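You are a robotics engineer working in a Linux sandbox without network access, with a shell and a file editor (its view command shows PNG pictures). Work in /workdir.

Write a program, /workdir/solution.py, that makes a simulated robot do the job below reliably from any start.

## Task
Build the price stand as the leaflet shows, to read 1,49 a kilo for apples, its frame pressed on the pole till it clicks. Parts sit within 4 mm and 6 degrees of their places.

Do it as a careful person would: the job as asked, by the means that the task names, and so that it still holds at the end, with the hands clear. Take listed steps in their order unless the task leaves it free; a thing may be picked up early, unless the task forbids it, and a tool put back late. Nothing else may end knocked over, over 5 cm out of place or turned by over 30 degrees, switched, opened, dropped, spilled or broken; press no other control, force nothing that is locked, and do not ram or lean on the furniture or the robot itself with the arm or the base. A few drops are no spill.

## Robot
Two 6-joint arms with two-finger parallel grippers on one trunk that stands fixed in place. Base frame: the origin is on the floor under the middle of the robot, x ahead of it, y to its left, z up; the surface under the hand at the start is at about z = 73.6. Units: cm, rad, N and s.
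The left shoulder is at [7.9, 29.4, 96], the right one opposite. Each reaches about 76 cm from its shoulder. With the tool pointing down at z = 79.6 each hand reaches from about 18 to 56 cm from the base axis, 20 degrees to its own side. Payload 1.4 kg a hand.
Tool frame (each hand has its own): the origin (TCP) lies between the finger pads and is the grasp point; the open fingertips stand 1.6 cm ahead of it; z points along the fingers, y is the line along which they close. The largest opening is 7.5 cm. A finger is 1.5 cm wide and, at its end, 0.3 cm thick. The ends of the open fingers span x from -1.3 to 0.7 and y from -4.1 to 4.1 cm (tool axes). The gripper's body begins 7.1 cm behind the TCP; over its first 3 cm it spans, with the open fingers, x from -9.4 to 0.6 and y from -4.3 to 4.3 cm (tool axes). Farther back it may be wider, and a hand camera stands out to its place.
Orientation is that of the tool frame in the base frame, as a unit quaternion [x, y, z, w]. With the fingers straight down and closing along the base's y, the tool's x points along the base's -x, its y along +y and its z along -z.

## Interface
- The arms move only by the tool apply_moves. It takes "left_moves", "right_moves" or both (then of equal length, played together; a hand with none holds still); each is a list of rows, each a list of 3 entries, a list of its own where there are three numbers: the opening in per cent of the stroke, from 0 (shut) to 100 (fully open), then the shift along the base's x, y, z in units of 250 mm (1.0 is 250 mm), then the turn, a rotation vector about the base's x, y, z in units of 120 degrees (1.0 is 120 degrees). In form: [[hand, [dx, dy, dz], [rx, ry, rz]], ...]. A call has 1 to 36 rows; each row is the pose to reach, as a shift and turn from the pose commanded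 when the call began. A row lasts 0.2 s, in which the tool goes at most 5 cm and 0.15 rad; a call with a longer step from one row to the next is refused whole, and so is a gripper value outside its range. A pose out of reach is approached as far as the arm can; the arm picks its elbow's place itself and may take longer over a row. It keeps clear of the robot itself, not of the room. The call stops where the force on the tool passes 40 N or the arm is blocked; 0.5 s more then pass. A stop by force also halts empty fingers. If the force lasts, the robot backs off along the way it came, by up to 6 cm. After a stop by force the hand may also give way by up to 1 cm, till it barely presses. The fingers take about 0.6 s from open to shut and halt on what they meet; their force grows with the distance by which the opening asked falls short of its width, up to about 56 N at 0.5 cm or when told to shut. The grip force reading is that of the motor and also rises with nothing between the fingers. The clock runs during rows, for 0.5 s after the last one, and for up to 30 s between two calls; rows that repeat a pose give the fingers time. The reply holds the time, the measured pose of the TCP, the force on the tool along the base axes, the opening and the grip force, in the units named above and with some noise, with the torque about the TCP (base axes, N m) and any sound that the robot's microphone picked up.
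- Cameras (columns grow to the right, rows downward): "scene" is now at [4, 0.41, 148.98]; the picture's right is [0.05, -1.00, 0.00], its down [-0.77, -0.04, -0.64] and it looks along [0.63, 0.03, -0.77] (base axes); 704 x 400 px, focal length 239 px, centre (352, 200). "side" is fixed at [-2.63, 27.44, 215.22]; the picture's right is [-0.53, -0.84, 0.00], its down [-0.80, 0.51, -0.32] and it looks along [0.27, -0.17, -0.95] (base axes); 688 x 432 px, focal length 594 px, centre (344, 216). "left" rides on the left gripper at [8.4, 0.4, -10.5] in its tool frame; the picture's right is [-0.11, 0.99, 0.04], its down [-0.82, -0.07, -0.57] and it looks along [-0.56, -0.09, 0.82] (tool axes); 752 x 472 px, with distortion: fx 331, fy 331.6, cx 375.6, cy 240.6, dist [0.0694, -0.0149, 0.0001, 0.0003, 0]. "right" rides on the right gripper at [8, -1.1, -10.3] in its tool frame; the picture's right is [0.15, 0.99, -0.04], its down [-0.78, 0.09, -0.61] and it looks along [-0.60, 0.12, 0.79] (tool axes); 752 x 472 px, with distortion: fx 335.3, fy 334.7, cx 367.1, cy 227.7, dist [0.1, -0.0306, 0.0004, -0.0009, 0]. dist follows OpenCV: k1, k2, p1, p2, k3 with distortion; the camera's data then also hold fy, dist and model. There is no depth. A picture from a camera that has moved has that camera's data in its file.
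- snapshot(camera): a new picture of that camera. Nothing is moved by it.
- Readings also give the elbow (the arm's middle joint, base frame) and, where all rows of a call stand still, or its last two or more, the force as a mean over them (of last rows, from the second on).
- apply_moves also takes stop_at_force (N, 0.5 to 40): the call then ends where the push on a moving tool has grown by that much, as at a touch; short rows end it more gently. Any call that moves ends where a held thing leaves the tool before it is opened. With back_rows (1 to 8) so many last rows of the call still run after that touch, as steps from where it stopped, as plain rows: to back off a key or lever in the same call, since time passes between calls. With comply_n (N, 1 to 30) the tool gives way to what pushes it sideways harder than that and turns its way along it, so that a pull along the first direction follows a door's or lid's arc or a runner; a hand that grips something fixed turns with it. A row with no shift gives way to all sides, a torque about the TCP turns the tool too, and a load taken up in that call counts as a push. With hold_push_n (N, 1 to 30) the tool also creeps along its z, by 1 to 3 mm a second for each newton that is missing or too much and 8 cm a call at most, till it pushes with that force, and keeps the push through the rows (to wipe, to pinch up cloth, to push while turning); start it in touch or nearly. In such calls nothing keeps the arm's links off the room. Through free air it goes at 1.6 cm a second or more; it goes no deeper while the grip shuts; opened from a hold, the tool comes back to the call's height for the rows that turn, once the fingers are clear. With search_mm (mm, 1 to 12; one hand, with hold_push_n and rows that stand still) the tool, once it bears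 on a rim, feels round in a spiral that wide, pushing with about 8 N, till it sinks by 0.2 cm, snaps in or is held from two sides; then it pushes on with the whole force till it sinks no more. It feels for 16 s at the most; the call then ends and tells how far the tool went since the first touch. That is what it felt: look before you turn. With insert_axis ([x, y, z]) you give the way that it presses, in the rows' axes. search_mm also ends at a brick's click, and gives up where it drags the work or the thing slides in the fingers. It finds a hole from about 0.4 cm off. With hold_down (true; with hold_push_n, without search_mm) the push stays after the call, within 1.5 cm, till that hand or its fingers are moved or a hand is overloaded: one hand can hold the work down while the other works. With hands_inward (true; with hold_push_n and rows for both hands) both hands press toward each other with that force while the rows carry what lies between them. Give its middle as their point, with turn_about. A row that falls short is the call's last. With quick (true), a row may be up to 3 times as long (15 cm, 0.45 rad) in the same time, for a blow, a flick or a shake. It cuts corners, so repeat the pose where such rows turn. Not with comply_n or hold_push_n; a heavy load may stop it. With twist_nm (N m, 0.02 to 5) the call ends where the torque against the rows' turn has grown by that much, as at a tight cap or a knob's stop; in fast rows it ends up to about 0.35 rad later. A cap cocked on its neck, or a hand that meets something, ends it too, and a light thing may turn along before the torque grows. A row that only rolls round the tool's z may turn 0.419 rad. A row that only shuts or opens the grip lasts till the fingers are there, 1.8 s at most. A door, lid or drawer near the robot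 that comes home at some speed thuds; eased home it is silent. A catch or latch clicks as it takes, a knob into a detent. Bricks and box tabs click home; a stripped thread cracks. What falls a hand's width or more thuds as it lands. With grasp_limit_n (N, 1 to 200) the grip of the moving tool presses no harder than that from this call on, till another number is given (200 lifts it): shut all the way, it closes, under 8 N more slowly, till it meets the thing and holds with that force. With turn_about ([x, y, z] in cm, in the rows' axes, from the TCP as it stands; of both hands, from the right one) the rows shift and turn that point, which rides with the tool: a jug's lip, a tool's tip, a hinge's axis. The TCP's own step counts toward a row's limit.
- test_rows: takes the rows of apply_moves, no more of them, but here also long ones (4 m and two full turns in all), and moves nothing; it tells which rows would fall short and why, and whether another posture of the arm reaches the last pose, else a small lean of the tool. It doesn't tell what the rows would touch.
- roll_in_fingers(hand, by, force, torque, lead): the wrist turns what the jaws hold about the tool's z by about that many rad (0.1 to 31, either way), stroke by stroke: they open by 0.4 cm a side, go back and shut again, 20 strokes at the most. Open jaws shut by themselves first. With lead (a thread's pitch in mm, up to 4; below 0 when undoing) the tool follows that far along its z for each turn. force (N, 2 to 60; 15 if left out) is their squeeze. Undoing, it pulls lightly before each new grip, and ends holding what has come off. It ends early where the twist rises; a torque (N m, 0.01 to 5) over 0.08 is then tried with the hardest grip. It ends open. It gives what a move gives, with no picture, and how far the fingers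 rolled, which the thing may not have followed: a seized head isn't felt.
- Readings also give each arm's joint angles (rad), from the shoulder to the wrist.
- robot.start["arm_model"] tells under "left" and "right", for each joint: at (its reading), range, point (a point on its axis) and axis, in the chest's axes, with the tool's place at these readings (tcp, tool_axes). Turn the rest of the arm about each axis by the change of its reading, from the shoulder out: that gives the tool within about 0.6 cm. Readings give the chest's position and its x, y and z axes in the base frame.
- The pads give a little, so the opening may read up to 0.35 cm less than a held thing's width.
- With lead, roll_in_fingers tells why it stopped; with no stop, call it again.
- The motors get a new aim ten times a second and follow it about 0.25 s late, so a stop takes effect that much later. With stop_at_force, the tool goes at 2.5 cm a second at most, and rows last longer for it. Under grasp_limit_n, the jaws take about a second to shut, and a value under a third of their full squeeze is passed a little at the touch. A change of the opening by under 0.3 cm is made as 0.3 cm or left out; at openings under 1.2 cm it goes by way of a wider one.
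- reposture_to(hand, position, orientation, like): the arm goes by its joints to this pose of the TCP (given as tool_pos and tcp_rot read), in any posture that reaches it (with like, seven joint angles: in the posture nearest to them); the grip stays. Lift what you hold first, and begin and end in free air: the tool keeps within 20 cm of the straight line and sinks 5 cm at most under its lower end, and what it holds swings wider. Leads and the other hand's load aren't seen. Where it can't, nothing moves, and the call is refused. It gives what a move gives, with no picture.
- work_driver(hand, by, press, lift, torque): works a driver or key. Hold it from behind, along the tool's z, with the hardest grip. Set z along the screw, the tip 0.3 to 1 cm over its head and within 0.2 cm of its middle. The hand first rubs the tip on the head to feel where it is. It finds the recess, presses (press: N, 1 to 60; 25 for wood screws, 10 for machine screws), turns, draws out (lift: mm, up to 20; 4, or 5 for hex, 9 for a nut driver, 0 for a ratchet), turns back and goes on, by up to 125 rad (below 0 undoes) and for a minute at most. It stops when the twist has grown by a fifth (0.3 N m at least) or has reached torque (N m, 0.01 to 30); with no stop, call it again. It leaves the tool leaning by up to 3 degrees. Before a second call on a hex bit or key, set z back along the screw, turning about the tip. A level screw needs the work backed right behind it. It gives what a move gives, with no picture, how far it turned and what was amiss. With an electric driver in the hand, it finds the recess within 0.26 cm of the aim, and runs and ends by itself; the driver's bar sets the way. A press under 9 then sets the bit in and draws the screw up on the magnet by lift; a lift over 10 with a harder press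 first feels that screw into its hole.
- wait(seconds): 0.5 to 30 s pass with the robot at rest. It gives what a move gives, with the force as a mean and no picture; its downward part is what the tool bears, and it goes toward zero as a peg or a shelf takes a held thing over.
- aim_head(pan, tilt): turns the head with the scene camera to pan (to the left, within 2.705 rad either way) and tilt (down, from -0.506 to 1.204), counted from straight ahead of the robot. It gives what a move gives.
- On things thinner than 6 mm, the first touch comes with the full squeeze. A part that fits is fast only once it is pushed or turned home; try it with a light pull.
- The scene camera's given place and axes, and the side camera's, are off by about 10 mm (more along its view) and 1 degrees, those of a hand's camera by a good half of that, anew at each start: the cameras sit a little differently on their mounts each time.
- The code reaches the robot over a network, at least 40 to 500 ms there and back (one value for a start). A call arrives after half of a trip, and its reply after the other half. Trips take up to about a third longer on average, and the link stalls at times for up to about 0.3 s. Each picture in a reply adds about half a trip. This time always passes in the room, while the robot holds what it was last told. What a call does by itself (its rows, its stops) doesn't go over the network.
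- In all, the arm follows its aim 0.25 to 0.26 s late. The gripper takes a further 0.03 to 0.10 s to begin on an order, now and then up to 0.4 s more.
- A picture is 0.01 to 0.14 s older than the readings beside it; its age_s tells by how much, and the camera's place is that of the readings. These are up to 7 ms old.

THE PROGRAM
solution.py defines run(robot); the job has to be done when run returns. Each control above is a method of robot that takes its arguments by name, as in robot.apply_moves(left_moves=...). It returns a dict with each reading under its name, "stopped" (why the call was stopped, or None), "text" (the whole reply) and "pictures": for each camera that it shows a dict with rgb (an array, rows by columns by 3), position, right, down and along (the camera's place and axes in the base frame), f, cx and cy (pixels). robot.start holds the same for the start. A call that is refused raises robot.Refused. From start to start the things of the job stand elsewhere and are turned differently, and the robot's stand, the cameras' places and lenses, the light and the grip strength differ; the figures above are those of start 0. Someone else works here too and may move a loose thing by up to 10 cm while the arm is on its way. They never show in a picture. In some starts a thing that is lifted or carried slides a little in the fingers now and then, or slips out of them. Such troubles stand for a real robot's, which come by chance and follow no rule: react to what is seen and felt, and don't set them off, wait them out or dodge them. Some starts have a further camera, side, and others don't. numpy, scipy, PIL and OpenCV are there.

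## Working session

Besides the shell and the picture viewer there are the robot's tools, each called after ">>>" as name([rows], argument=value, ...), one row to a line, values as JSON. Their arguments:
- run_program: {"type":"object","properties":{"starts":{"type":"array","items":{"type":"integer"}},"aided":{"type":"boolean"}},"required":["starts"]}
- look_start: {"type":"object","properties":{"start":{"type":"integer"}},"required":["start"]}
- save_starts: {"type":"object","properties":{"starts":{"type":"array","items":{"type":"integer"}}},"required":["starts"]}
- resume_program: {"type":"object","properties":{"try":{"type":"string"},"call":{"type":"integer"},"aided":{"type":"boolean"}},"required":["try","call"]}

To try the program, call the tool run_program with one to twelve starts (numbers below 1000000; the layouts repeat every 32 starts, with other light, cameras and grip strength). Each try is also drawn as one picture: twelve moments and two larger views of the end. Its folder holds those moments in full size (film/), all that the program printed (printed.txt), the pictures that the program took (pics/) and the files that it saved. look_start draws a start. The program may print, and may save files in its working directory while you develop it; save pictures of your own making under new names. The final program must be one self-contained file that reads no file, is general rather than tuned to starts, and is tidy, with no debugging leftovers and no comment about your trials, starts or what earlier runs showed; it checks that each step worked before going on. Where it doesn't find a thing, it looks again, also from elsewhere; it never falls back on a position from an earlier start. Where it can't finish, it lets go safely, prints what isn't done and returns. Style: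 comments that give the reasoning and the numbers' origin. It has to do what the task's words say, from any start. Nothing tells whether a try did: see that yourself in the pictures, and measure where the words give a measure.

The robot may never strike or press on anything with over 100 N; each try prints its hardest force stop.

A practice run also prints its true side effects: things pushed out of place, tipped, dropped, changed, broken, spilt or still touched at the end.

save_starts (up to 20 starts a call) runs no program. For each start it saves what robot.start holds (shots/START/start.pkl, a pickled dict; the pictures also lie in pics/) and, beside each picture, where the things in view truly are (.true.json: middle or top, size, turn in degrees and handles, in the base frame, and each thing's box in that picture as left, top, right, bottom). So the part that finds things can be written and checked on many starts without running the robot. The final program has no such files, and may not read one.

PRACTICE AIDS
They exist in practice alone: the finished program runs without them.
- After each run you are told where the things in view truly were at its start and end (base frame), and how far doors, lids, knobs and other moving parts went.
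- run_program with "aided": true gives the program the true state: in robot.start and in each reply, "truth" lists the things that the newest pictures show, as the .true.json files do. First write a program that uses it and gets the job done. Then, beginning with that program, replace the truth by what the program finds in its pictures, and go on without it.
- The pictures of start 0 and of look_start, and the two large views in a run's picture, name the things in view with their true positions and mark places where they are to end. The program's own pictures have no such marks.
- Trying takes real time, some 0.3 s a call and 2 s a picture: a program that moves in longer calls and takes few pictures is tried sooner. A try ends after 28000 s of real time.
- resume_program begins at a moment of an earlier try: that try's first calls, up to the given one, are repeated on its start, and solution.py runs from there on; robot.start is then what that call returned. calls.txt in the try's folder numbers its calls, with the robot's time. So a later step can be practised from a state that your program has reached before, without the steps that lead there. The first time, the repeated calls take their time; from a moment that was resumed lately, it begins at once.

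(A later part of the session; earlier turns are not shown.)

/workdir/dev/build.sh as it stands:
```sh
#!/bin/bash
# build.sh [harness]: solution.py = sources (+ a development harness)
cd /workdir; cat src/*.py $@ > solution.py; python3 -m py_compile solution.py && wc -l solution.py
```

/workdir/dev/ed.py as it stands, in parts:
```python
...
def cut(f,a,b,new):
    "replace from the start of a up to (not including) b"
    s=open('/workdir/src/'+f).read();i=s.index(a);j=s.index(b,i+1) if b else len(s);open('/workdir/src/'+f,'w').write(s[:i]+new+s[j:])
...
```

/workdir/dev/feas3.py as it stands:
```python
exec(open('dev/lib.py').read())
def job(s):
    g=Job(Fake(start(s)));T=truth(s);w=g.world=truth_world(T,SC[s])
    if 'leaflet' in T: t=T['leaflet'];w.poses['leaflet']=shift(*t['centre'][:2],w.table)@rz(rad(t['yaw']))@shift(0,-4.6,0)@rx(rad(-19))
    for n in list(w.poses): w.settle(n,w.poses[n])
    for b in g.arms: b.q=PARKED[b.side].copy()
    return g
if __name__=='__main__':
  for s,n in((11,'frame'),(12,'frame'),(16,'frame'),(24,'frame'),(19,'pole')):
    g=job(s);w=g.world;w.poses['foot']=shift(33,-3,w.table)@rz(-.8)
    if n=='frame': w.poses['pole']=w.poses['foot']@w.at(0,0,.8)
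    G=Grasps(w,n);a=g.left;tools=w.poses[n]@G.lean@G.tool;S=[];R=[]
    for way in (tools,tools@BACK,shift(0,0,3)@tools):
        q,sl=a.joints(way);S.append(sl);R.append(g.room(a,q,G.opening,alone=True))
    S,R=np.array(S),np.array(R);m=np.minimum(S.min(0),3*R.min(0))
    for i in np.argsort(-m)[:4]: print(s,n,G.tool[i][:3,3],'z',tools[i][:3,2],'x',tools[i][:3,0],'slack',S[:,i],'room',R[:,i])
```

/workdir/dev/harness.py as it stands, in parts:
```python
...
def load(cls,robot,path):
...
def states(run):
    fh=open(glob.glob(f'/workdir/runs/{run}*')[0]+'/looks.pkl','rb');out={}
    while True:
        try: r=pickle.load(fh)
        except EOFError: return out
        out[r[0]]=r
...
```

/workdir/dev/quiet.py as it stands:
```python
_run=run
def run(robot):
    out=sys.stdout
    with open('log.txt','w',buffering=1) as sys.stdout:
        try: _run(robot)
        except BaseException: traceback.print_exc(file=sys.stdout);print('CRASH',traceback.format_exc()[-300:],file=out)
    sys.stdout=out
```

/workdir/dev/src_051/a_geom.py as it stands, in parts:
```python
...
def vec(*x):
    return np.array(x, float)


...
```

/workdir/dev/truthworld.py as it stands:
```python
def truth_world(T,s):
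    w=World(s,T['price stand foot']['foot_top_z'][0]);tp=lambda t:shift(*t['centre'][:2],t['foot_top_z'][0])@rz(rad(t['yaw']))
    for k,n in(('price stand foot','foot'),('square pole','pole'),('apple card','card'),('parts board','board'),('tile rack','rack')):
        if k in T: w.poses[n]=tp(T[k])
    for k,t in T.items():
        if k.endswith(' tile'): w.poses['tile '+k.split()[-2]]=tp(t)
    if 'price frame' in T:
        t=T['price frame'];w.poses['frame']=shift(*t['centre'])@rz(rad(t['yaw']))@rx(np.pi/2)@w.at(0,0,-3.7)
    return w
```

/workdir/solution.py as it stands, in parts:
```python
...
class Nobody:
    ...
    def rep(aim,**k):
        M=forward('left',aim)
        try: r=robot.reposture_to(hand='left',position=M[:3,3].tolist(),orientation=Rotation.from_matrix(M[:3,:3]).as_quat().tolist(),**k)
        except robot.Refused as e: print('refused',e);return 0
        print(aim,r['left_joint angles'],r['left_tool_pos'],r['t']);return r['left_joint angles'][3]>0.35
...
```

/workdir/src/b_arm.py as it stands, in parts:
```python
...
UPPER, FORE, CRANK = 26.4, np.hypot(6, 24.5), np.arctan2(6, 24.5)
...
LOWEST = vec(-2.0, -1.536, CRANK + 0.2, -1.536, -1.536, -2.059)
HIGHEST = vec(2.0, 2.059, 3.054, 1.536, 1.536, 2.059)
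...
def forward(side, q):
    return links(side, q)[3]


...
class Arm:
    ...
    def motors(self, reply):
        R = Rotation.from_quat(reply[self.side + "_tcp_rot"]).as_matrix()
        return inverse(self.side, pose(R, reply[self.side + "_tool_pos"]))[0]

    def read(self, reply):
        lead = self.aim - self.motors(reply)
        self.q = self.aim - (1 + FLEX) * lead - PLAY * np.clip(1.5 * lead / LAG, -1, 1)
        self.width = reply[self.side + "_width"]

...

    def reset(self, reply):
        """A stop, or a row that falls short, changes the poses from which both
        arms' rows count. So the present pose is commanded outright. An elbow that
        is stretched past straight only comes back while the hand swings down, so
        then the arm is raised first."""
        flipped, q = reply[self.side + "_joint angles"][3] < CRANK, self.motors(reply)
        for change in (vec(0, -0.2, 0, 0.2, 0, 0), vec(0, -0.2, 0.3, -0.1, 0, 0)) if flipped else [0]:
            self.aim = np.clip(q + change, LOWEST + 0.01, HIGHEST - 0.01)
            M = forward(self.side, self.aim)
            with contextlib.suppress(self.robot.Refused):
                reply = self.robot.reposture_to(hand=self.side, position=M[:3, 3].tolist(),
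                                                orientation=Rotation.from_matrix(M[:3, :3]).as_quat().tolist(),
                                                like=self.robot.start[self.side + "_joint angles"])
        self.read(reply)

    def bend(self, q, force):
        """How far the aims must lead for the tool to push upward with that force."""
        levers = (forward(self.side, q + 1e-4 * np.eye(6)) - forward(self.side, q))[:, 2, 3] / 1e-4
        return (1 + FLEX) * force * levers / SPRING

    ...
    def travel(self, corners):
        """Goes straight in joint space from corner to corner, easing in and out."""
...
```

```bash
cd /workdir && cat src/g_hands.py src/h_job.py
```

```text
# ------------------------------------------------------------------ grasping

class Grasps:
    """All the ways to hold a kind of part, as arrays: the tool's pose in the
    part's axes, a lean that the part is given first, the width between the pads,
    the opening to come with, the side to come from in the tool's axes, whether the
    fingertips go down to the ground, and a cost."""

    def __init__(self, world, kind):
        # The wide card can turn between the pads. So it is held near its middle and
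        # with the middle of the pads, which is 0.5 cm beside the TCP.
        rows, card = [], kind == "card"

        def add(points, axes, pitches, width, cost, depth=0.0, leans=(np.eye(4),), spare=2.6, plumb=False, low=False):
            for point, roll, pitch in itertools.product(points, (0, np.pi), rad(pitches)):
                tool = world.at(*point) @ axes @ rz(roll) @ ry(pitch) @ shift(0.5 * card, 0, -depth)
                for lean in leans:
                    opening = min(width * world.scale + spare + 2 * norm(apply(lean, point) - point), STROKE)
                    rows.append((tool, lean, width * world.scale, opening, apply(ry(-pitch * plumb), -UP), low,
                                 cost + pitch ** 2 + 0.1 * abs(point[0]) * card))

        across, behind, before = rz(np.pi / 2) @ DOWN, rx(np.pi / 2) @ rz(np.pi / 2), rx(-np.pi / 2) @ rz(np.pi / 2)
        if kind == "foot":
            for axes in (DOWN, across):
                add([(0, 0, 2.3)], axes, range(-50, 51, 10), 2.594, 0, depth=0.6)
        if kind == "pole":
            for axes in (DOWN, across):
                add([(0, 0, 5.8)], axes, range(-90, 91, 15), 1.4, 0, leans=rz(rad(range(-12, 13, 6))))
                # If it stands free close to the card, with the hand tilted away from that.
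                add([(0, 0, 6)], axes, range(-60, 61, 10), 1.4, 1.5, depth=0.7, spare=1.5,
                    leans=[turn(tilt * axes[:3, 0] + yaw * UP, 6 * UP) for tilt, yaw in zip(*grid(*[rad([-14, 0, 14])] * 2))])
            for axes in QUARTERS @ behind:      # with the very tips, if it lies
                add([(0, 0, 1.5), (0, 0, 4.5), (0, 0, 6)], axes, range(-45, 46, 15), 1.4, 5, depth=1, spare=1.8, low=True)
        if kind == "frame":
            # By its faces over the socket, to mount it; across its height or by
            # the socket, to lift it off the table.
            add([(0, -0.07, 5.3)], DOWN, range(-20, 21, 10), 2.02, 0)
            for y, cost in ((1.0, 1), (1.4, 2)):
                add([(x, y, 4.7) for x in (-7, -5.5, 5.5, 7)], rx(np.pi / 2), range(-50, 51, 10), 5.4, cost, spare=1.7)
            add([(0, 0.1, 0.9)], behind, range(-60, 61, 10), 2.18, 4, depth=1.1, plumb=True)
            add([(0, 0.45, 0.7), (0, 0.4, 0.2)], behind, range(-54, 55, 3), 2.18, 5, depth=1.1, plumb=True,
                leans=ry(rad([-12, 0, 12])))
            add([(0, -0.2, 0.8)], before, range(-60, 61, 10), 2.18, 4, depth=1.1, plumb=True)
        if kind == "tile":
            add([(0, 0, 5.0)], DOWN, range(-40, 41, 10), 0.4, 0, depth=0.6, leans=rx(rad([-6, 0, 6])))
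            add([(0, 0, 5.0)], across, range(-50, 51, 10), 4.0, 4, depth=0.8, spare=1.8)
            # If it has fallen: by its faces from the side, or flat by its edges.
            add([(0, 0, 1.5)], DOWN, (-110, -90, -70, 70, 90, 110), 0.4, 4, depth=1.5)
            for axes in (behind, before):
                add([(0, 0, 1.5), (0, 0, 2.7)], axes, range(-30, 31, 10), 4.0, 6, depth=1.5, spare=1.4, low=True)
                add([(x, 0, 2.9) for x in (-1.2, 0, 1.2)], axes @ rz(np.pi / 2), range(-30, 31, 10), 5.8, 7,
                    depth=1.5, spare=1.4, low=True)
        if card:
            # By its top or a side; and by its bottom, on its way from one hand to the other and back.
            tilts = rx(rad(range(-8, 9, 4)))
            add([(x, 0, 10.5) for x in (-7.5, -4, 0, 4, 7.5)], DOWN, range(-90, 91, 15), 0.4, 0, leans=tilts)
            add([(-7.5, 0, 8), (7.5, 0, 8)], DOWN, (-90, -75, -60, 60, 75, 90), 0.4, 1, leans=tilts)
            add([(x, 0, 1.5) for x in (-6, 0, 6)], np.eye(4), range(-60, 61, 30), 0.4, 1)
            # If it stands square to an outstretched arm, it is turned a little together with its board.
            tilts, yaws = grid(rad([-6, 0, 6]), rad([-15, -8, 8, 15]))
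            add([(0, 0, 10.5)], DOWN, (-60, -45, 45, 60), 0.4, 0.5, leans=rz(yaws) @ rx(tilts), spare=4.5)
        self.tool, self.lean, self.width, self.opening, self.away, self.low, self.cost = map(np.array, zip(*rows))
        self.cost = self.cost + 20 * apart(self.lean, np.eye(4))[1]
        self.lift = LIFT[kind] + 2.5 * self.low
        self.play = 1.3 * card      # two hands on the card see it edge-on, and so not how far apart they are

    def back(self, distance=6):
        """The shifts to where the tool waits; at 6 cm its fingertips are 3 cm or
        more from the part."""
        return pose(p=distance * self.away)

    def lifts(self, part):
        """The ways up for a part at that pose: along itself, if it stands in a holder."""
        return self.lift[:, None] * (UP if lying(part) else (part @ self.lean)[:, :3, 2])


# How far a part is lifted to get clear, and how far above its seat it may be let go.
LIFT = {"foot": 4, "pole": 3.5, "frame": 3, "tile": 4, "card": 5.5}
DROP = {"foot": 0, "pole": 0, "frame": 0, "tile": 2, "card": 0}
HOVER = shift(0, 0, 2.5)    # a part before its way in: more than the readings may be off
BACK = shift(0, 0, -5)      # the tool after it has let go
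# How well the open hand has to sit: along the pads it matters little.
SNUG = vec(0.3, 0.1, 0.2, 0.02, 0.04, 0.02)
WEIGHT = {"foot": 10.5, "frame": 1.6, "card": 1.0}     # N, as the arms feel it; the rest weighs next to nothing
HANDOVER = 4                # cost of changing hands
MEETING = (26, -14, 94), (48, 14, 110)      # corners of the space in which that is done


class Hands(Survey):
    """Picking parts up and passing them from hand to hand."""

    def pick_costs(self, arm, name, grasps):
        """The cost of taking a part with each grasp. Open or shut, the fingers may
        meet nothing else, save that the tips of a low grasp touch the ground."""
        part, giver = self.place(name), self.holder(name)
        tools = part @ grasps.lean @ grasps.tool
        ways = [tools, tools @ grasps.back(3), tools @ grasps.back()] + [pose(p=grasps.lifts(part)) @ tools] * (not giver)
        strains = [self.strain(arm, shift(0, 0, 0.8 * grasps.low) @ way, grasps.opening, alone=not giver) for way in ways]
        fingers = np.hstack([arm.hand(tools, width)[:, 7:] for width in (grasps.opening, grasps.width)])
        fingers[..., 2] = np.maximum(fingers[..., 2].T, fingers[..., 2].min(1) + 0.8 * grasps.low).T
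        free = self.world.room(fingers, without=[name]) > 0
        if giver:
            free &= self.leeway(giver, inv(giver.in_hand), giver.width, grasps) > 0.2
        risk = 60 * self.askew(name, part @ grasps.lean)
        for other in filter(self.world.wobbly, set(self.world.poses) - {name}):
            gap = self.world.room(np.hstack([arm.hand(way, grasps.opening) for way in ways]), only=[other])
            risk += 3 * np.maximum(2.5 - gap, 0) ** 2
        return np.where(free, grasps.cost + np.max(strains, axis=0) + risk, np.inf)

    def askew(self, name, poses):
        """How far these poses of a part are from safe ones. Held askew in its holder,
        it would wedge and take the plate up with it: a flat part at a tilt of about 7
        degrees, the pole at a turn of 11."""
        world = self.world
        if lying(world.poses[name]) or world.wobbly(name) or self.holder(name):
            return 0
        if name == "pole":
            return np.maximum(np.min([apart(M, poses)[1] for M in world.poses["board"] @ QUARTERS], axis=0) - rad(5), 0)
        return np.maximum(np.arcsin(norm(poses[:, :2, 2], axis=1)) - rad(6.5), 0)

    def put_costs(self, arm, name, tools, widths, goals):
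        """The cost of putting a part down with each grasp, for each goal. A tile is
        only firm enough for that when held from its top."""
        before, costs = self.place(name), []
        saved, arm.held, arm.other.held = (arm.held, arm.other.held), None, None
        for goal in goals:
            self.world.move(name, goal @ self.world.at(0, 0, DROP[kind_of(name)]))
            low, high = self.world.poses[name] @ tools, goal @ HOVER @ JOINTS[name].poses(self.world.scale)[0] @ tools
            costs.append(np.max([self.strain(arm, way, widths + 1.4) for way in (high, low, low @ BACK)], axis=0))
            # The way in needs slack too, for its overshoots and for the readings' errors.
            costs[-1] += 3 * np.clip(1.5 - np.minimum(arm.joints(high)[1], arm.joints(low)[1]), 0, 2) ** 2
            if name == "frame":
                # The push that clicks aims 5 cm lower and 3 cm nearer, and the robot refuses an aim in its own body.
                costs[-1] -= 3 * np.minimum(self.world.room(arm.hand(shift(-3, 0, -5) @ low, widths), self.world.poses), 0)
        arm.held, arm.other.held = saved
        self.world.move(name, before)
        return np.where((kind_of(name) == "tile") & (tools[:, 2, 2] > -0.57), np.inf, costs)

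    def leeway(self, giver, grasp, width, grasps):
        """The gap between a hand that holds a part and the other one, for each of
        the latter's grasps: as that comes, as both hold, and as the first lets go."""
        gaps = []
        for ours, theirs in ((width, grasps.opening), (width, grasps.width), (min(width + 2.5, STROKE), grasps.width)):
            a, b = giver.hand(grasp, ours), giver.other.hand(grasps.tool, theirs)
            gaps += [gap_between(a, b) - grasps.play, gap_between(a[:7], b[:, :7]) - 3.5]
        return np.where(grasps.lean[:, :3, :3].trace(0, 1, 2) == 3, np.min(gaps, axis=0), 0)

    def onward_costs(self, name, grasps, goals, relay=False):
        """For each arm and grasp, the cost of putting the part at a goal or, with
        `relay`, of holding it while the other hand takes a grasp that can."""
        puts = {arm: self.put_costs(arm, name, grasps.tool, grasps.width, goals).min(0) for arm in self.arms}
        costs = dict(puts)
        for arm in self.arms * relay:
            theirs = puts[arm.other] + grasps.cost + 2 * HANDOVER
            for j in np.argsort(theirs)[:12]:
                apart_enough = self.leeway(arm.other, grasps.tool[j], grasps.width[j], grasps) > 0.7
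                costs[arm] = np.minimum(costs[arm], np.where(apart_enough, theirs[j], np.inf))
        return costs

    def meeting(self, giver, name, grasp, width, grasps, costs):
        """Joint angles at which the giver can hold a part out, in the air between
        the arms, so that the other hand gets it by a grasp of low cost. Poses are
        drawn at random, and then ever more closely round the best ones."""
        taker, load, gap = giver.other, self.world.balls(name, inv(grasp)), self.leeway(giver, grasp, width, grasps)
        costs = np.where(gap > 0.5, costs + grasps.cost, np.inf)
        if np.isinf(costs.min()):
            return None
        j = self.rng.choice(np.flatnonzero(costs < costs.min() + 5), 3000)
        turns, spots = Rotation.from_quat(self.rng.normal(size=(3000, 4))), self.rng.uniform(*MEETING, (3000, 3))
        for spread in (0.3, 0.2, 0.1, 0):
            parts = pose(turns.as_matrix(), spots)
            takes = parts @ grasps.tool[j]
            (q, _, theirs, waiting), slacks = zip(giver.joints(parts @ grasp), giver.joints(parts @ grasp @ BACK),
                                                  taker.joints(takes), taker.joints(takes @ grasps.back()[j]))
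            a, b = giver.balls(q, 6, load[::4]), taker.balls(theirs, STROKE)[:, :16]
            ease = np.min([np.min(slacks, axis=0) - 2, 3 * gap[j], 3 * arm_gap(a[:, :16], b) - 1], axis=0)
            best = np.argsort(-ease)[:200]
            rooms = [self.room(arm, angles[best], STROKE, [name], True) for arm, angles in ((giver, q), (taker, theirs), (taker, waiting))]
            rooms += [self.world.room(a[best], [name]) - 1, arm_gap(a[best], taker.balls(waiting[best], STROKE)[:, :16]) + 1]
            ease = np.minimum(ease[best], 3 * np.min(rooms, axis=0) - 4.5)
            best = best[np.argsort(costs[j[best]] + 8 / np.maximum(ease, 0.1) - 99 * np.minimum(ease, 0))[:30]]
            j, noise = np.repeat(j[best], 20), self.rng.normal(0, spread, (2, 600, 3))
            turns = Rotation.from_rotvec(noise[0]) * turns[np.repeat(best, 20)]
            spots = np.clip(spots[np.repeat(best, 20)] + 15 * noise[1], *MEETING)
        return q[best[0]] if ease.max() > 0 else None

    def plan(self, name, grasps, goals, relay=False, tries=80):
        """The best way to take a part as (cost, arm, number of the grasp), or None."""
        puts = self.onward_costs(name, grasps, goals)
        onward = self.onward_costs(name, grasps, goals, relay) if relay else puts
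        giver, options = self.holder(name), []
        for arm in self.arms:
            if arm is not giver:
                picks, theirs = self.pick_costs(arm, name, grasps), onward[arm.other]
                picks += 0.2 * norm(arm.joints(self.place(name) @ grasps.tool @ grasps.back())[0] - arm.q, axis=1)
                options += [(cost, arm, i, None) for i, cost in enumerate(picks + (onward if giver else puts)[arm])]
                if not giver:
                    options += [(cost, arm, i, theirs) for i, cost in enumerate(picks + HANDOVER + theirs.min())]
        for n, (cost, arm, i, theirs) in enumerate(sorted(options, key=lambda option: option[0])):
            if np.isinf(cost):
                break
            if theirs is None or n < tries and self.meeting(arm, name, grasps.tool[i], grasps.width[i], grasps, theirs) is not None:
                return cost, arm, i
        return None

    def fetch(self, name, goals):
        """Gets a part into a hand that can put it at one of the goals."""
        grasps = Grasps(self.world, kind_of(name))

        def choose():
            for relay, self.daring in itertools.product((False, True), (0, 0.5, 1)):
                plan = self.plan(name, grasps, goals, relay)
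                if plan:
                    return plan[1:]
            raise Trouble(f"no hand can reach the {name}")

        arm = self.holder(name) or self.take(name, grasps, choose)
        for passes in range(2):
            holds = np.array([inv(arm.in_hand)] + [arm.grasp] * passes)
            if np.isfinite(self.put_costs(arm, name, holds, vec(arm.width), goals).min()):
                break
            for relay in (False, True):
                theirs = self.onward_costs(name, grasps, goals, relay)[arm.other]
                q = self.meeting(arm, name, inv(arm.in_hand), arm.width, grasps, theirs)
                if q is not None:
                    break
            else:
                raise Trouble(f"the {name} can't change hands")
            self.go(arm, q)
            self.look([arm], [name], [name])
< truncated lines 233-325 >

    def effort(self, station):
        """The cost of the whole job with the stand at a station, by a dry run."""
        world, total, self.station = self.world, 0, station
        saved = dict(world.poses), dict(world.rests)
        world.poses["foot"] = station
        for name, joint in list(JOINTS.items())[1:]:
            goals = world.poses[joint.parent] @ self.seats(name)
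            total += (self.plan(name, Grasps(world, kind_of(name)), goals, tries=6) or [30])[0]
            world.poses[name], world.rests[name] = goals[0], (joint.parent, SEATED, None)
        world.poses, world.rests = saved
        return total

    def rough_effort(self, stations):
        """The same for many stations at once, by the arms' reach alone."""
        world, total, seats = self.world, 0, {"table": stations[:, None, None]}

        def least(arm, costs):
            """Over some of the cheaper grasps, and the four ways round of a square part."""
            i = self.rng.permutation(np.flatnonzero(costs <= costs.min() + 5))[:48 // len(turns)]
            slack = np.min([arm.joints(seats[name] @ turns @ M @ grasps.tool[i])[1] for M in ways], axis=0)
            return np.min(costs[i] + np.where(slack > 0, 2 / (0.5 + abs(slack)), np.inf), axis=(1, 2))

        for name, joint in JOINTS.items():
            seats[name], grasps = seats[joint.parent] @ world.at(*joint.seat), Grasps(world, kind_of(name))
            turns = rz(np.arange(4 if name in ("foot", "pole") else 1)[:, None] * np.pi / 2)
            ways, costs = (np.eye(4), HOVER @ joint.poses(world.scale)[0]), []
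            for arm in self.arms:
                picks = self.pick_costs(arm, name, grasps)
                costs += [least(arm, picks), picks.min() + HANDOVER + least(arm.other, 3 * grasps.cost)]
            total += np.min(costs, axis=0).clip(0, 30)
        return total

    def choose_station(self):
        """Where to build: a free spot, well on the table, that the parts get to
        with little strain and few changes of hands. Near the middle, the idle hand
        can look on best."""
        world, others = self.world, [n for n in self.world.poses if n != "foot"]
        x, y, yaw = grid(range(28, 51, 2), range(-36, 37, 2), rad(range(-145, 0, 20)))
        stations = shift(x, y, world.table) @ rz(yaw)
        foot, frame = placed(stations, world.balls("foot")), placed(stations, world.balls("frame", shift(0, 0, 5))[::3])
        room = world.room(np.hstack([foot, frame]), only=others)
        jut = np.maximum(0.5 - self.inland(foot), 0)
        free, cost = (room > 1.5) & (jut < 2.5), np.full(len(x), np.inf)
        extra = 0.08 * np.hypot(x - 33, y) + abs(yaw + rad(45)) + 5 / np.maximum(room, 1) + 3 * jut
        if free.any():
            cost[free] = extra[free] + self.rough_effort(stations[free])
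        tried = [(self.effort(M) + 1, M) for M in world.poses["foot"] @ QUARTERS
                 if -2.2 < yaw_of(M) < 0 and not self.holder("foot")]
        while len(tried) < 10 and np.isfinite(cost.min()):
            i = np.argmin(cost)
            tried.append((self.effort(stations[i]) + extra[i], stations[i]))
            # What the rough count has missed at this station, it will have at similar ones.
            distance = np.hypot(x - x[i], y - y[i]) / 15 + 2 * abs(yaw - yaw[i])
            cost += np.where(distance < 0.3, np.inf, np.clip(tried[-1][0] + 2 - cost[i], 0, 8) * np.exp(-distance ** 2))
        if not tried:
            raise Trouble("there is no room for the stand")
        self.station = min(tried, key=lambda option: option[0])[1]

    def place_foot(self):
        world = self.world
        self.choose_station()
        goals = self.station @ QUARTERS
        distance, angle = apart(goals, self.place("foot"))
        if not self.holder("foot") and np.any((distance < 1) & (angle < 0.1)):
            return
        arm = self.fetch("foot", goals)
        goal = goals[np.argmin(self.put_costs(arm, "foot", inv(arm.in_hand)[None], vec(arm.width), goals))]
        self.reach(arm, shift(0, 0, LIFT["foot"]) @ goal @ inv(arm.in_hand))
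        self.look([arm], ["foot"], ["foot"])
        arm.trace([shift(0, 0, z) @ world.level(self.place("foot")) @ inv(arm.in_hand) for z in (1.5, -0.8)], 0.5)
        world.move("foot", world.level(self.place("foot")))
        world.rests["foot"] = ("table", ON_TABLE, None)
        self.release(arm, 3)
        self.look([arm], ["foot"], ["foot"])

    def onlookers(self, arm, name, seat):
        """The hands that watch a part go in. The working hand's own camera sees a
        flat part edge-on and can mistake one wall for the next, so the other one
        looks on obliquely, best from the front."""
        def merit(direction):
            x, y, z = direction @ seat[:3, :3]
            return -abs(abs(y) - 0.6) - abs(z - 0.5) - 0.15 * y

        half, _, height = self.world.shape(name).hi.max(0)
        points = apply(seat @ self.world.at(0, 0, JOINTS[name].depth), np.transpose(grid([-half, 0, half], [0], [-4, 1, height])))
        watching = self.face(arm.other, points, merit, (23, 28, 33, 38), self.world.company("foot") + [name],
                             busy=arm.joints(seat @ inv(arm.in_hand))[0])
        return [arm, arm.other] if watching else [arm]

    def insert(self, name):
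        world, joint = self.world, JOINTS[name]
        seats = self.seats(name)
        arm = self.fetch(name, world.poses[joint.parent] @ seats)
        seat = seats[np.argmin(self.put_costs(arm, name, inv(arm.in_hand)[None], vec(arm.width), world.poses[joint.parent] @ seats))]
        marks, way, peg = world.company("foot") + [name], joint.poses(world.scale), joint.way is SPIRAL
        home = 0.5 if kind_of(name) == "tile" else -0.4     # a tile drops its last bit: the fingers don't fit into its pocket

        def tool(M):
            return world.poses[joint.parent] @ seat @ M @ inv(arm.in_hand)

        def offset():
            return (inv(world.poses[joint.parent] @ seat) @ self.place(name))[:3, 3]

        def watch():
            before = arm.in_hand
            self.look(eyes, marks, [name, joint.parent])
            if apart(before, arm.in_hand)[1] > 0.2:     # too much for the way as it was planned
                raise Trouble(f"the {name} has turned in the fingers")
            self.note("off", twist(inv(world.poses[joint.parent] @ seat) @ self.place(name)))

        def down():
            return "snap" in arm.heard or offset()[2] < home + 1.4

        def enter(way):
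            """One try to get the part into its opening and down."""
            watch()
            arm.line(tool(way[0]), step=0.5)
            watch()
            arm.settle(tool(way[0]), vec(0.12, 0.12, 0.35, 0.025, 0.025, 0.015), arm.in_hand)
            against = shift(*-0.25 * peg * arm.skid())
            arm.trace([tool(way[1]), *against @ tool(way[2:-1]), tool(way[-1])], 0.2)
            if "snap" in arm.heard:
                return True
            watch()
            x, y, z = offset()
            self.note("try", len(eyes), np.round([x, y, z - joint.depth * world.scale], 2))
            if abs(x) > 0.4 or abs(y) > 0.3 or z > joint.depth * world.scale - 0.45:
                return False
            arm.trace([tool(shift(0, 0, max(z, home))), tool(shift(0, 0, home))], 0.3)
            if not down():      # askew, it wedges; rocking by 3 degrees frees it
                self.note("try", "rock")
                arm.trace([tool(turn(0.05 * side * [peg, 1, 0], joint.depth * UP) @ shift(0, 0, home)) for side in ROUND], 0.3)
            return down()

        self.reach(arm, tool(HOVER @ way[0]))
        self.note("mark", name)
        eyes, bias = self.onlookers(arm, name, world.poses[joint.parent] @ seat), np.zeros(3)
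        for _ in range(4):
            if enter(shift(*bias) @ way):
                break
            bias -= 0.25 * peg * offset() * [1, 1, 0]       # or it would miss the same way again
            arm.trace([shift(0, 0, way[0][2, 3] + 1 - offset()[2]) @ arm.tool], 0.4)
        else:
            raise Trouble(f"the {name} doesn't go in")
        for force in (12, 17, 22, 27, 32) if name == "frame" else ():
            if "snap" not in arm.heard:
                arm.press(force)
                self.note("try", force)
        if name == "frame" and "snap" not in arm.heard:
            raise Trouble("the frame doesn't click")
        world.move(name, self.place(name))
        world.rests[name] = (joint.parent, ENTERED, seat)
        self.release(arm, 1.2)
        self.verify(eyes, [name])

    def verify(self, eyes, names):
        """Looks whether parts that were let go sit on their seats."""
        world = self.world
        for name in names:
            parent, _, seat = world.rests[name]
            world.move(name, world.poses[parent] @ seat)
            # The click vouches for the frame's height.
            world.rests[name] = (parent, SEATED if name == "frame" else ENTERED, seat)
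        self.look(eyes, world.company("foot"), names)
        for name in names:
            parent, _, seat = world.rests[name]
            height = (inv(world.poses[parent] @ seat) @ world.poses[name])[2, 3]
            self.note("height", height)
            if height > 0.35:
                raise Trouble(f"the {name} sits {height:.1f} cm too high")
            world.rests[name] = (parent, SEATED, seat)

    def inspect(self, names):
        """With the hands clear, looks at the stand from its front. Gives those of
        the parts that are not on their seats or don't read as they should, the
        latter with their reading."""
        world, amiss = self.world, {}
        points = apply(world.poses["foot"] @ rz(yaw_of(self.station) - yaw_of(world.poses["foot"])),
                       np.transpose(grid([-9, 0, 9], [0], [5, 14, 23])))
        front = unit(apply(world.poses["frame"] if world.rests["frame"][0] == "pole" else self.station, [0, -90, 40]) - points.mean(0))
        arm = next((arm for arm in self.arms[::-1] if self.face(arm, points, lambda u: 3 * u @ front, (26, 31, 36), world.company("foot"))), None)
        if arm is None:
            raise Trouble("no hand gets to look at the stand")
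        for name in names:
            label = None
            try:
                self.verify([arm], [name])
                label = kind_of(name) in ("tile", "card") and self.figure({arm.side: arm.view}, arm.side, name)
                if label and label not in name + " apples":
                    raise Trouble(f"the {name} reads as \"{label}\"")
            except Trouble as trouble:
                print("Check:", trouble)
                amiss[name] = label
        return amiss

    def withdraw(self):
        """Takes both arms away from the things, an empty hand along its fingers
        and a full one upward, and notes a part that has left its hand."""
        for arm in self.arms:
            if arm.held:
                arm.send([arm.aim])     # the fingers go on shutting
                if arm.width < 0.6 * arm.firm - 0.02:
                    self.world.settle(arm.held, self.world.level(self.place(arm.held)))
                    arm.held, arm.load = None, 0
        for arm in 2 * sorted(self.arms, key=lambda arm: bool(arm.held)):       # one may be in the other's way
            with contextlib.suppress(Trouble):
                if self.room(arm, arm.q) < 2:
                    arm.trace([shift(0, 0, 5) @ arm.tool if arm.held else arm.tool @ BACK], 0.6)
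            with contextlib.suppress(Trouble):
                self.park(arm)
                arm.opening = 0 if arm.held else STROKE     # shut, the fingers hide more from the camera

    def recover(self, name):
        """After a trouble: stands back and sees where things are now. Tells whether
        the part is in its place after all."""
        self.withdraw()
        arm = self.holder(name)
        if arm and name != "card":      # that one would fall flat, and can't be picked up then
            arm.setbacks += 1
            if arm.setbacks > 2:        # most likely it isn't held as it should be
                self.put_down(arm)
        views = self.overview()
        for plate in PLATES:
            if not self.holder(plate):
                self.seek(views, "scene", plate, 14) or self.seek(views, "scene", plate, *ANYWHERE)
        if self.holder(name) or name in ("foot", "check"):
            return False
        amiss = {name: None} if self.world.rests[name][2] is None else self.inspect([name])
        if amiss and amiss[name] != "back":
            self.seek(views, "scene", name, 25)
            self.find(name, self.world.middle(name))
        return not amiss

    def put_down(self, arm):
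        """Leaves what a hand holds on a free spot of the table, as low as it can."""
        world, name = self.world, arm.held
        x, y, yaw, pitch = grid(range(30, 56, 4), range(-44, 45, 4), rad(range(0, 360, 45)), rad([-45, 0, 45]))
        tools = shift(x, y, 0) @ rz(yaw) @ DOWN @ ry(pitch)
        tools = tools[self.inland(placed(tools, world.balls(name, arm.in_hand))) > 10]      # it may topple and roll
        heights = placed(tools, world.balls(name, arm.in_hand))[..., 2]
        tools[:, 2, 3] = world.table + 4 - np.minimum(heights.min(1), -2)
        q, slack = arm.joints(tools)
        i = np.argmax(np.minimum(np.minimum(self.room(arm, q), slack), 2.5) - 0.1 * np.ptp(heights, axis=1))
        self.go(arm, q[i])
        arm.trace([shift(0, 0, -4) @ tools[i]], 0.5)
        world.settle(name, self.place(name))
        self.release(arm, 3)
        self.park(arm)

    def step(self, name, attempt):
        """Does one step. Gives the steps that turn out to need doing again."""
        self.daring = 0.5 * min(attempt, 2)
        if name == "survey":
            self.withdraw()
            self.survey(attempt)
        elif attempt and self.recover(name):
            pass
        elif name == "foot":
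            self.place_foot()
        elif name == "check":
            self.withdraw()
            amiss = list(self.inspect(list(JOINTS)[3:]))
            return amiss + ["check"] * bool(amiss)
        else:
            self.insert(name)
        return []

    def build(self):
        steps, attempts = ["survey", *JOINTS, "check"], collections.Counter()
        while steps and attempts[steps[0]] < 9:
            name = steps[0]
            self.note("=====", name)
            try:
                steps = self.step(name, attempts[name]) + steps[1:]
            except (Trouble, self.robot.Refused) as trouble:
                print(f"Trouble with the {name}: {trouble}")
            attempts[name] += 1
        print("Not done: " + ", ".join(steps) if steps else "The price stand is built.")
        for arm in self.arms:
            with contextlib.suppress(Trouble, self.robot.Refused):
                self.withdraw()
                if arm.held:
                    self.put_down(arm)


def run(robot):
    Job(robot).build()
```

```bash
cd /workdir && python3 - <<'E'
exec(open('/workdir/dev/ed.py').read())
cut('b_arm.py','    def reset(self, reply):','    def bend(self, q, force):','''    def reset(self, reply):
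        """A stop, or a row that falls short, changes the poses from which both
        arms' rows count. So the present pose is commanded outright. An elbow that
        is bent the wrong way only comes back by way of the straight arm."""
        aims = [np.clip(self.motors(reply), LOWEST + 0.01, HIGHEST - 0.01)]
        if reply[self.side + "_joint angles"][3] < CRANK:
            base, shoulder, _, *wrist = aims[0]
            aims = [vec(base, shoulder - 0.1, CRANK + bend, *wrist) for bend in (0, 0.25)]
        for self.aim in aims:
            M = forward(self.side, self.aim)
            with contextlib.suppress(self.robot.Refused):
                reply = self.robot.reposture_to(hand=self.side, position=M[:3, 3].tolist(), like=reply[self.side + "_joint angles"],
                                                orientation=Rotation.from_matrix(M[:3, :3]).as_quat().tolist())
        self.read(reply)

''')
E
grep -n "def reset" -A18 src/b_arm.py
cat > dev/x_9.py <<'E'
def run(robot):
    g=load(Job,robot,states('051_start510')[49][1]);a=g.left
    a.reset(robot.start);print(g.robot.rep['left_joint angles'],g.robot.rep['left_tool_pos'],a.q,a.aim)
    a.travel([a.q+[0.3,-0.5,0.6,0,0,0]]);print(g.robot.rep['left_joint angles'],a.q,a.aim)
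E
dev/build.sh dev/harness.py dev/x_9.py
```

```text
210:    def reset(self, reply):
211-        """A stop, or a row that falls short, changes the poses from which both
212-        arms' rows count. So the present pose is commanded outright. An elbow that
213-        is bent the wrong way only comes back by way of the straight arm."""
214-        aims = [np.clip(self.motors(reply), LOWEST + 0.01, HIGHEST - 0.01)]
215-        if reply[self.side + "_joint angles"][3] < CRANK:
216-            base, shoulder, _, *wrist = aims[0]
217-            aims = [vec(base, shoulder - 0.1, CRANK + bend, *wrist) for bend in (0, 0.25)]
218-        for self.aim in aims:
219-            M = forward(self.side, self.aim)
220-            with contextlib.suppress(self.robot.Refused):
221-                reply = self.robot.reposture_to(hand=self.side, position=M[:3, 3].tolist(), like=reply[self.side + "_joint angles"],
222-                                                orientation=Rotation.from_matrix(M[:3, :3]).as_quat().tolist())
223-        self.read(reply)
224-
225-    def bend(self, q, force):
226-        """How far the aims must lead for the tool to push upward with that force."""
227-        levers = (forward(self.side, q + 1e-4 * np.eye(6)) - forward(self.side, q))[:, 2, 3] / 1e-4
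228-        return (1 + FLEX) * force * levers / SPRING
2461 solution.py
```

>>> resume_program(try="051_start510", call=55)

```text
start 510: the program ran to its end; ended at 165 s after 3 calls; force stops 0; side effects: price pole is still touched; picture: runs/065_start510/film.png
truly, at the start (base frame, cm): price stand foot middle [48.9, 5.4, 76.6], turned -101.0 degrees; square pole middle [57.9, 24.0, 80.4], turned 105.0 degrees; figure one tile middle [45.8, -26.8, 78.9], turned -71.0 degrees; figure four tile middle [53.4, -24.1, 78.9], turned -71.0 degrees; figure nine tile middle [40.9, -12.7, 78.9], turned -71.0 degrees; kilo tile middle [48.8, -9.9, 78.9], turned -71.0 degrees; apple card middle [60.5, 39.3, 82.4], turned -82.0 degrees; price frame middle [46.4, 27.8, 76.7], turned -20.0 degrees; figure seven tile middle [43.4, -19.7, 78.9], turned -71.0 degrees; figure six tile middle [51.2, -17.0, 78.9], turned -71.0 degrees; tile rack middle [47.2, -18.4, 76.3], turned -71.0 degrees; parts board middle [56.3, 35.6, 76.7], turned -82.0 degrees
truly, at the end (base frame, cm): price stand foot middle [33.0, -34.5, 76.6], turned -44.0 degrees; square pole middle [45.7, -16.9, 93.0], turned 64.0 degrees; figure one tile middle [45.8, -26.8, 78.9], turned -71.0 degrees; figure four tile middle [53.4, -24.1, 78.9], turned -71.0 degrees; figure nine tile middle [40.9, -12.7, 78.9], turned -71.0 degrees; kilo tile middle [48.8, -9.9, 78.9], turned -71.0 degrees; apple card middle [60.5, 39.3, 82.4], turned -82.0 degrees; price frame middle [46.4, 27.8, 76.7], turned -20.0 degrees; figure seven tile middle [43.4, -19.7, 78.9], turned -71.0 degrees; figure six tile middle [51.2, -17.0, 78.9], turned -71.0 degrees; tile rack middle [47.2, -18.4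, 76.3], turned -71.0 degrees; leaflet middle [80.3, 0.4, 88.2], turned -103.0 degrees
   [50] reposture_to: NOTE elbow left 0.211
[1.272, 1.262, 0.0, 0.508, 0.314, 1.993, 0.323] [32.05, -35.72, 90.15] [-1.27  1.26  0.51  0.32 -0.42 -0.32] [-1.27  1.28  0.49  0.32 -0.42 -0.32]
   mv[52] l travel 23.2 miss [-0.02  0.37 -0.93] q [4 7 9 8 4 8] F [2.5, -5.7, 0.3]
[0.965, 0.766, 0.0, 1.114, 0.326, 1.988, 0.316] [-0.97  0.77  1.11  0.32 -0.42 -0.31] [-0.96  0.72  1.13  0.32 -0.42 -0.32]
```

```bash
cd /workdir && cat dev/feas4.py; (timeout 560 python3 dev/feas4.py 11 12 16 > /tmp/f1.txt 2>&1 &  timeout 560 python3 dev/feas4.py 24 27 23 17 > /tmp/f2.txt 2>&1; wait); cut -c1-250 /tmp/f1.txt /tmp/f2.txt
```

```text
# best option for each part in each layout
exec(open('dev/feas3.py').read().split("if __name__")[0])
BR={s%32:find_brink(View(p),c,t) for s,p,c,t in pickle.load(open('/workdir/dev/heads.pkl','rb'))}
for s in map(int,sys.argv[1:]):
    try: g=job(s)
    except Exception as e: print(s,'skip',repr(e));continue
    g.brink=BR[s%32];w=g.world;t=time.time();g.choose_station();w.poses["foot"]=g.station;out=f"{s:2d} {g.station[:2,3]} {np.degrees(yaw_of(g.station)):.0f} {time.time()-t:.0f}s"
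    for name,joint in list(JOINTS.items())[1:]:
        goals=w.poses[joint.parent]@g.seats(name);G=Grasps(w,kind_of(name))
        if name in w.poses:
            for g.daring in (0,.5,1):
                o=g.plan(name,G,goals)
                if o: break
            H=o and np.isinf(g.put_costs(o[1],name,G.tool,G.width,goals).min(0)[o[2]])
            out+=f' {name[-4:]}:'+(f'{o[0]:.0f}{o[1].side[0]}{"H" if H else ""}{"!" if g.daring else ""}' if o else 'NONE')
        w.poses[name],w.rests[name]=goals[0],(joint.parent,SEATED,None)
    print(out,flush=True)
11 [30.  0.] -45 45s pole:4l rame:12lH  one:2r four:2r nine:2r kilo:2r card:2l
12 [34. -4.] -25 39s pole:4l rame:13lH  one:2r four:5r nine:2r kilo:5r card:7l
16 [30. -2.] -45 37s pole:2l rame:13lH  one:2r four:2r nine:2r kilo:2r card:4l
24 [32. 10.] -5 47s pole:2l rame:12lH  one:2r four:3r nine:3l kilo:3l card:3l
27 [34.  0.] -45 39s pole:2l rame:8lH  one:2r four:2r nine:2r kilo:3r card:3l
23 [32.  0.] -45 39s pole:3l rame:8lH  one:2r four:3r nine:3l kilo:6l card:2l
17 [36. 10.] -5 20s pole:4l rame:8lH  one:2r four:3r nine:2l kilo:2l card:12lH
```

```bash
cd /workdir && dev/build.sh dev/harness.py dev/quiet.py
```

```text
2464 solution.py
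```

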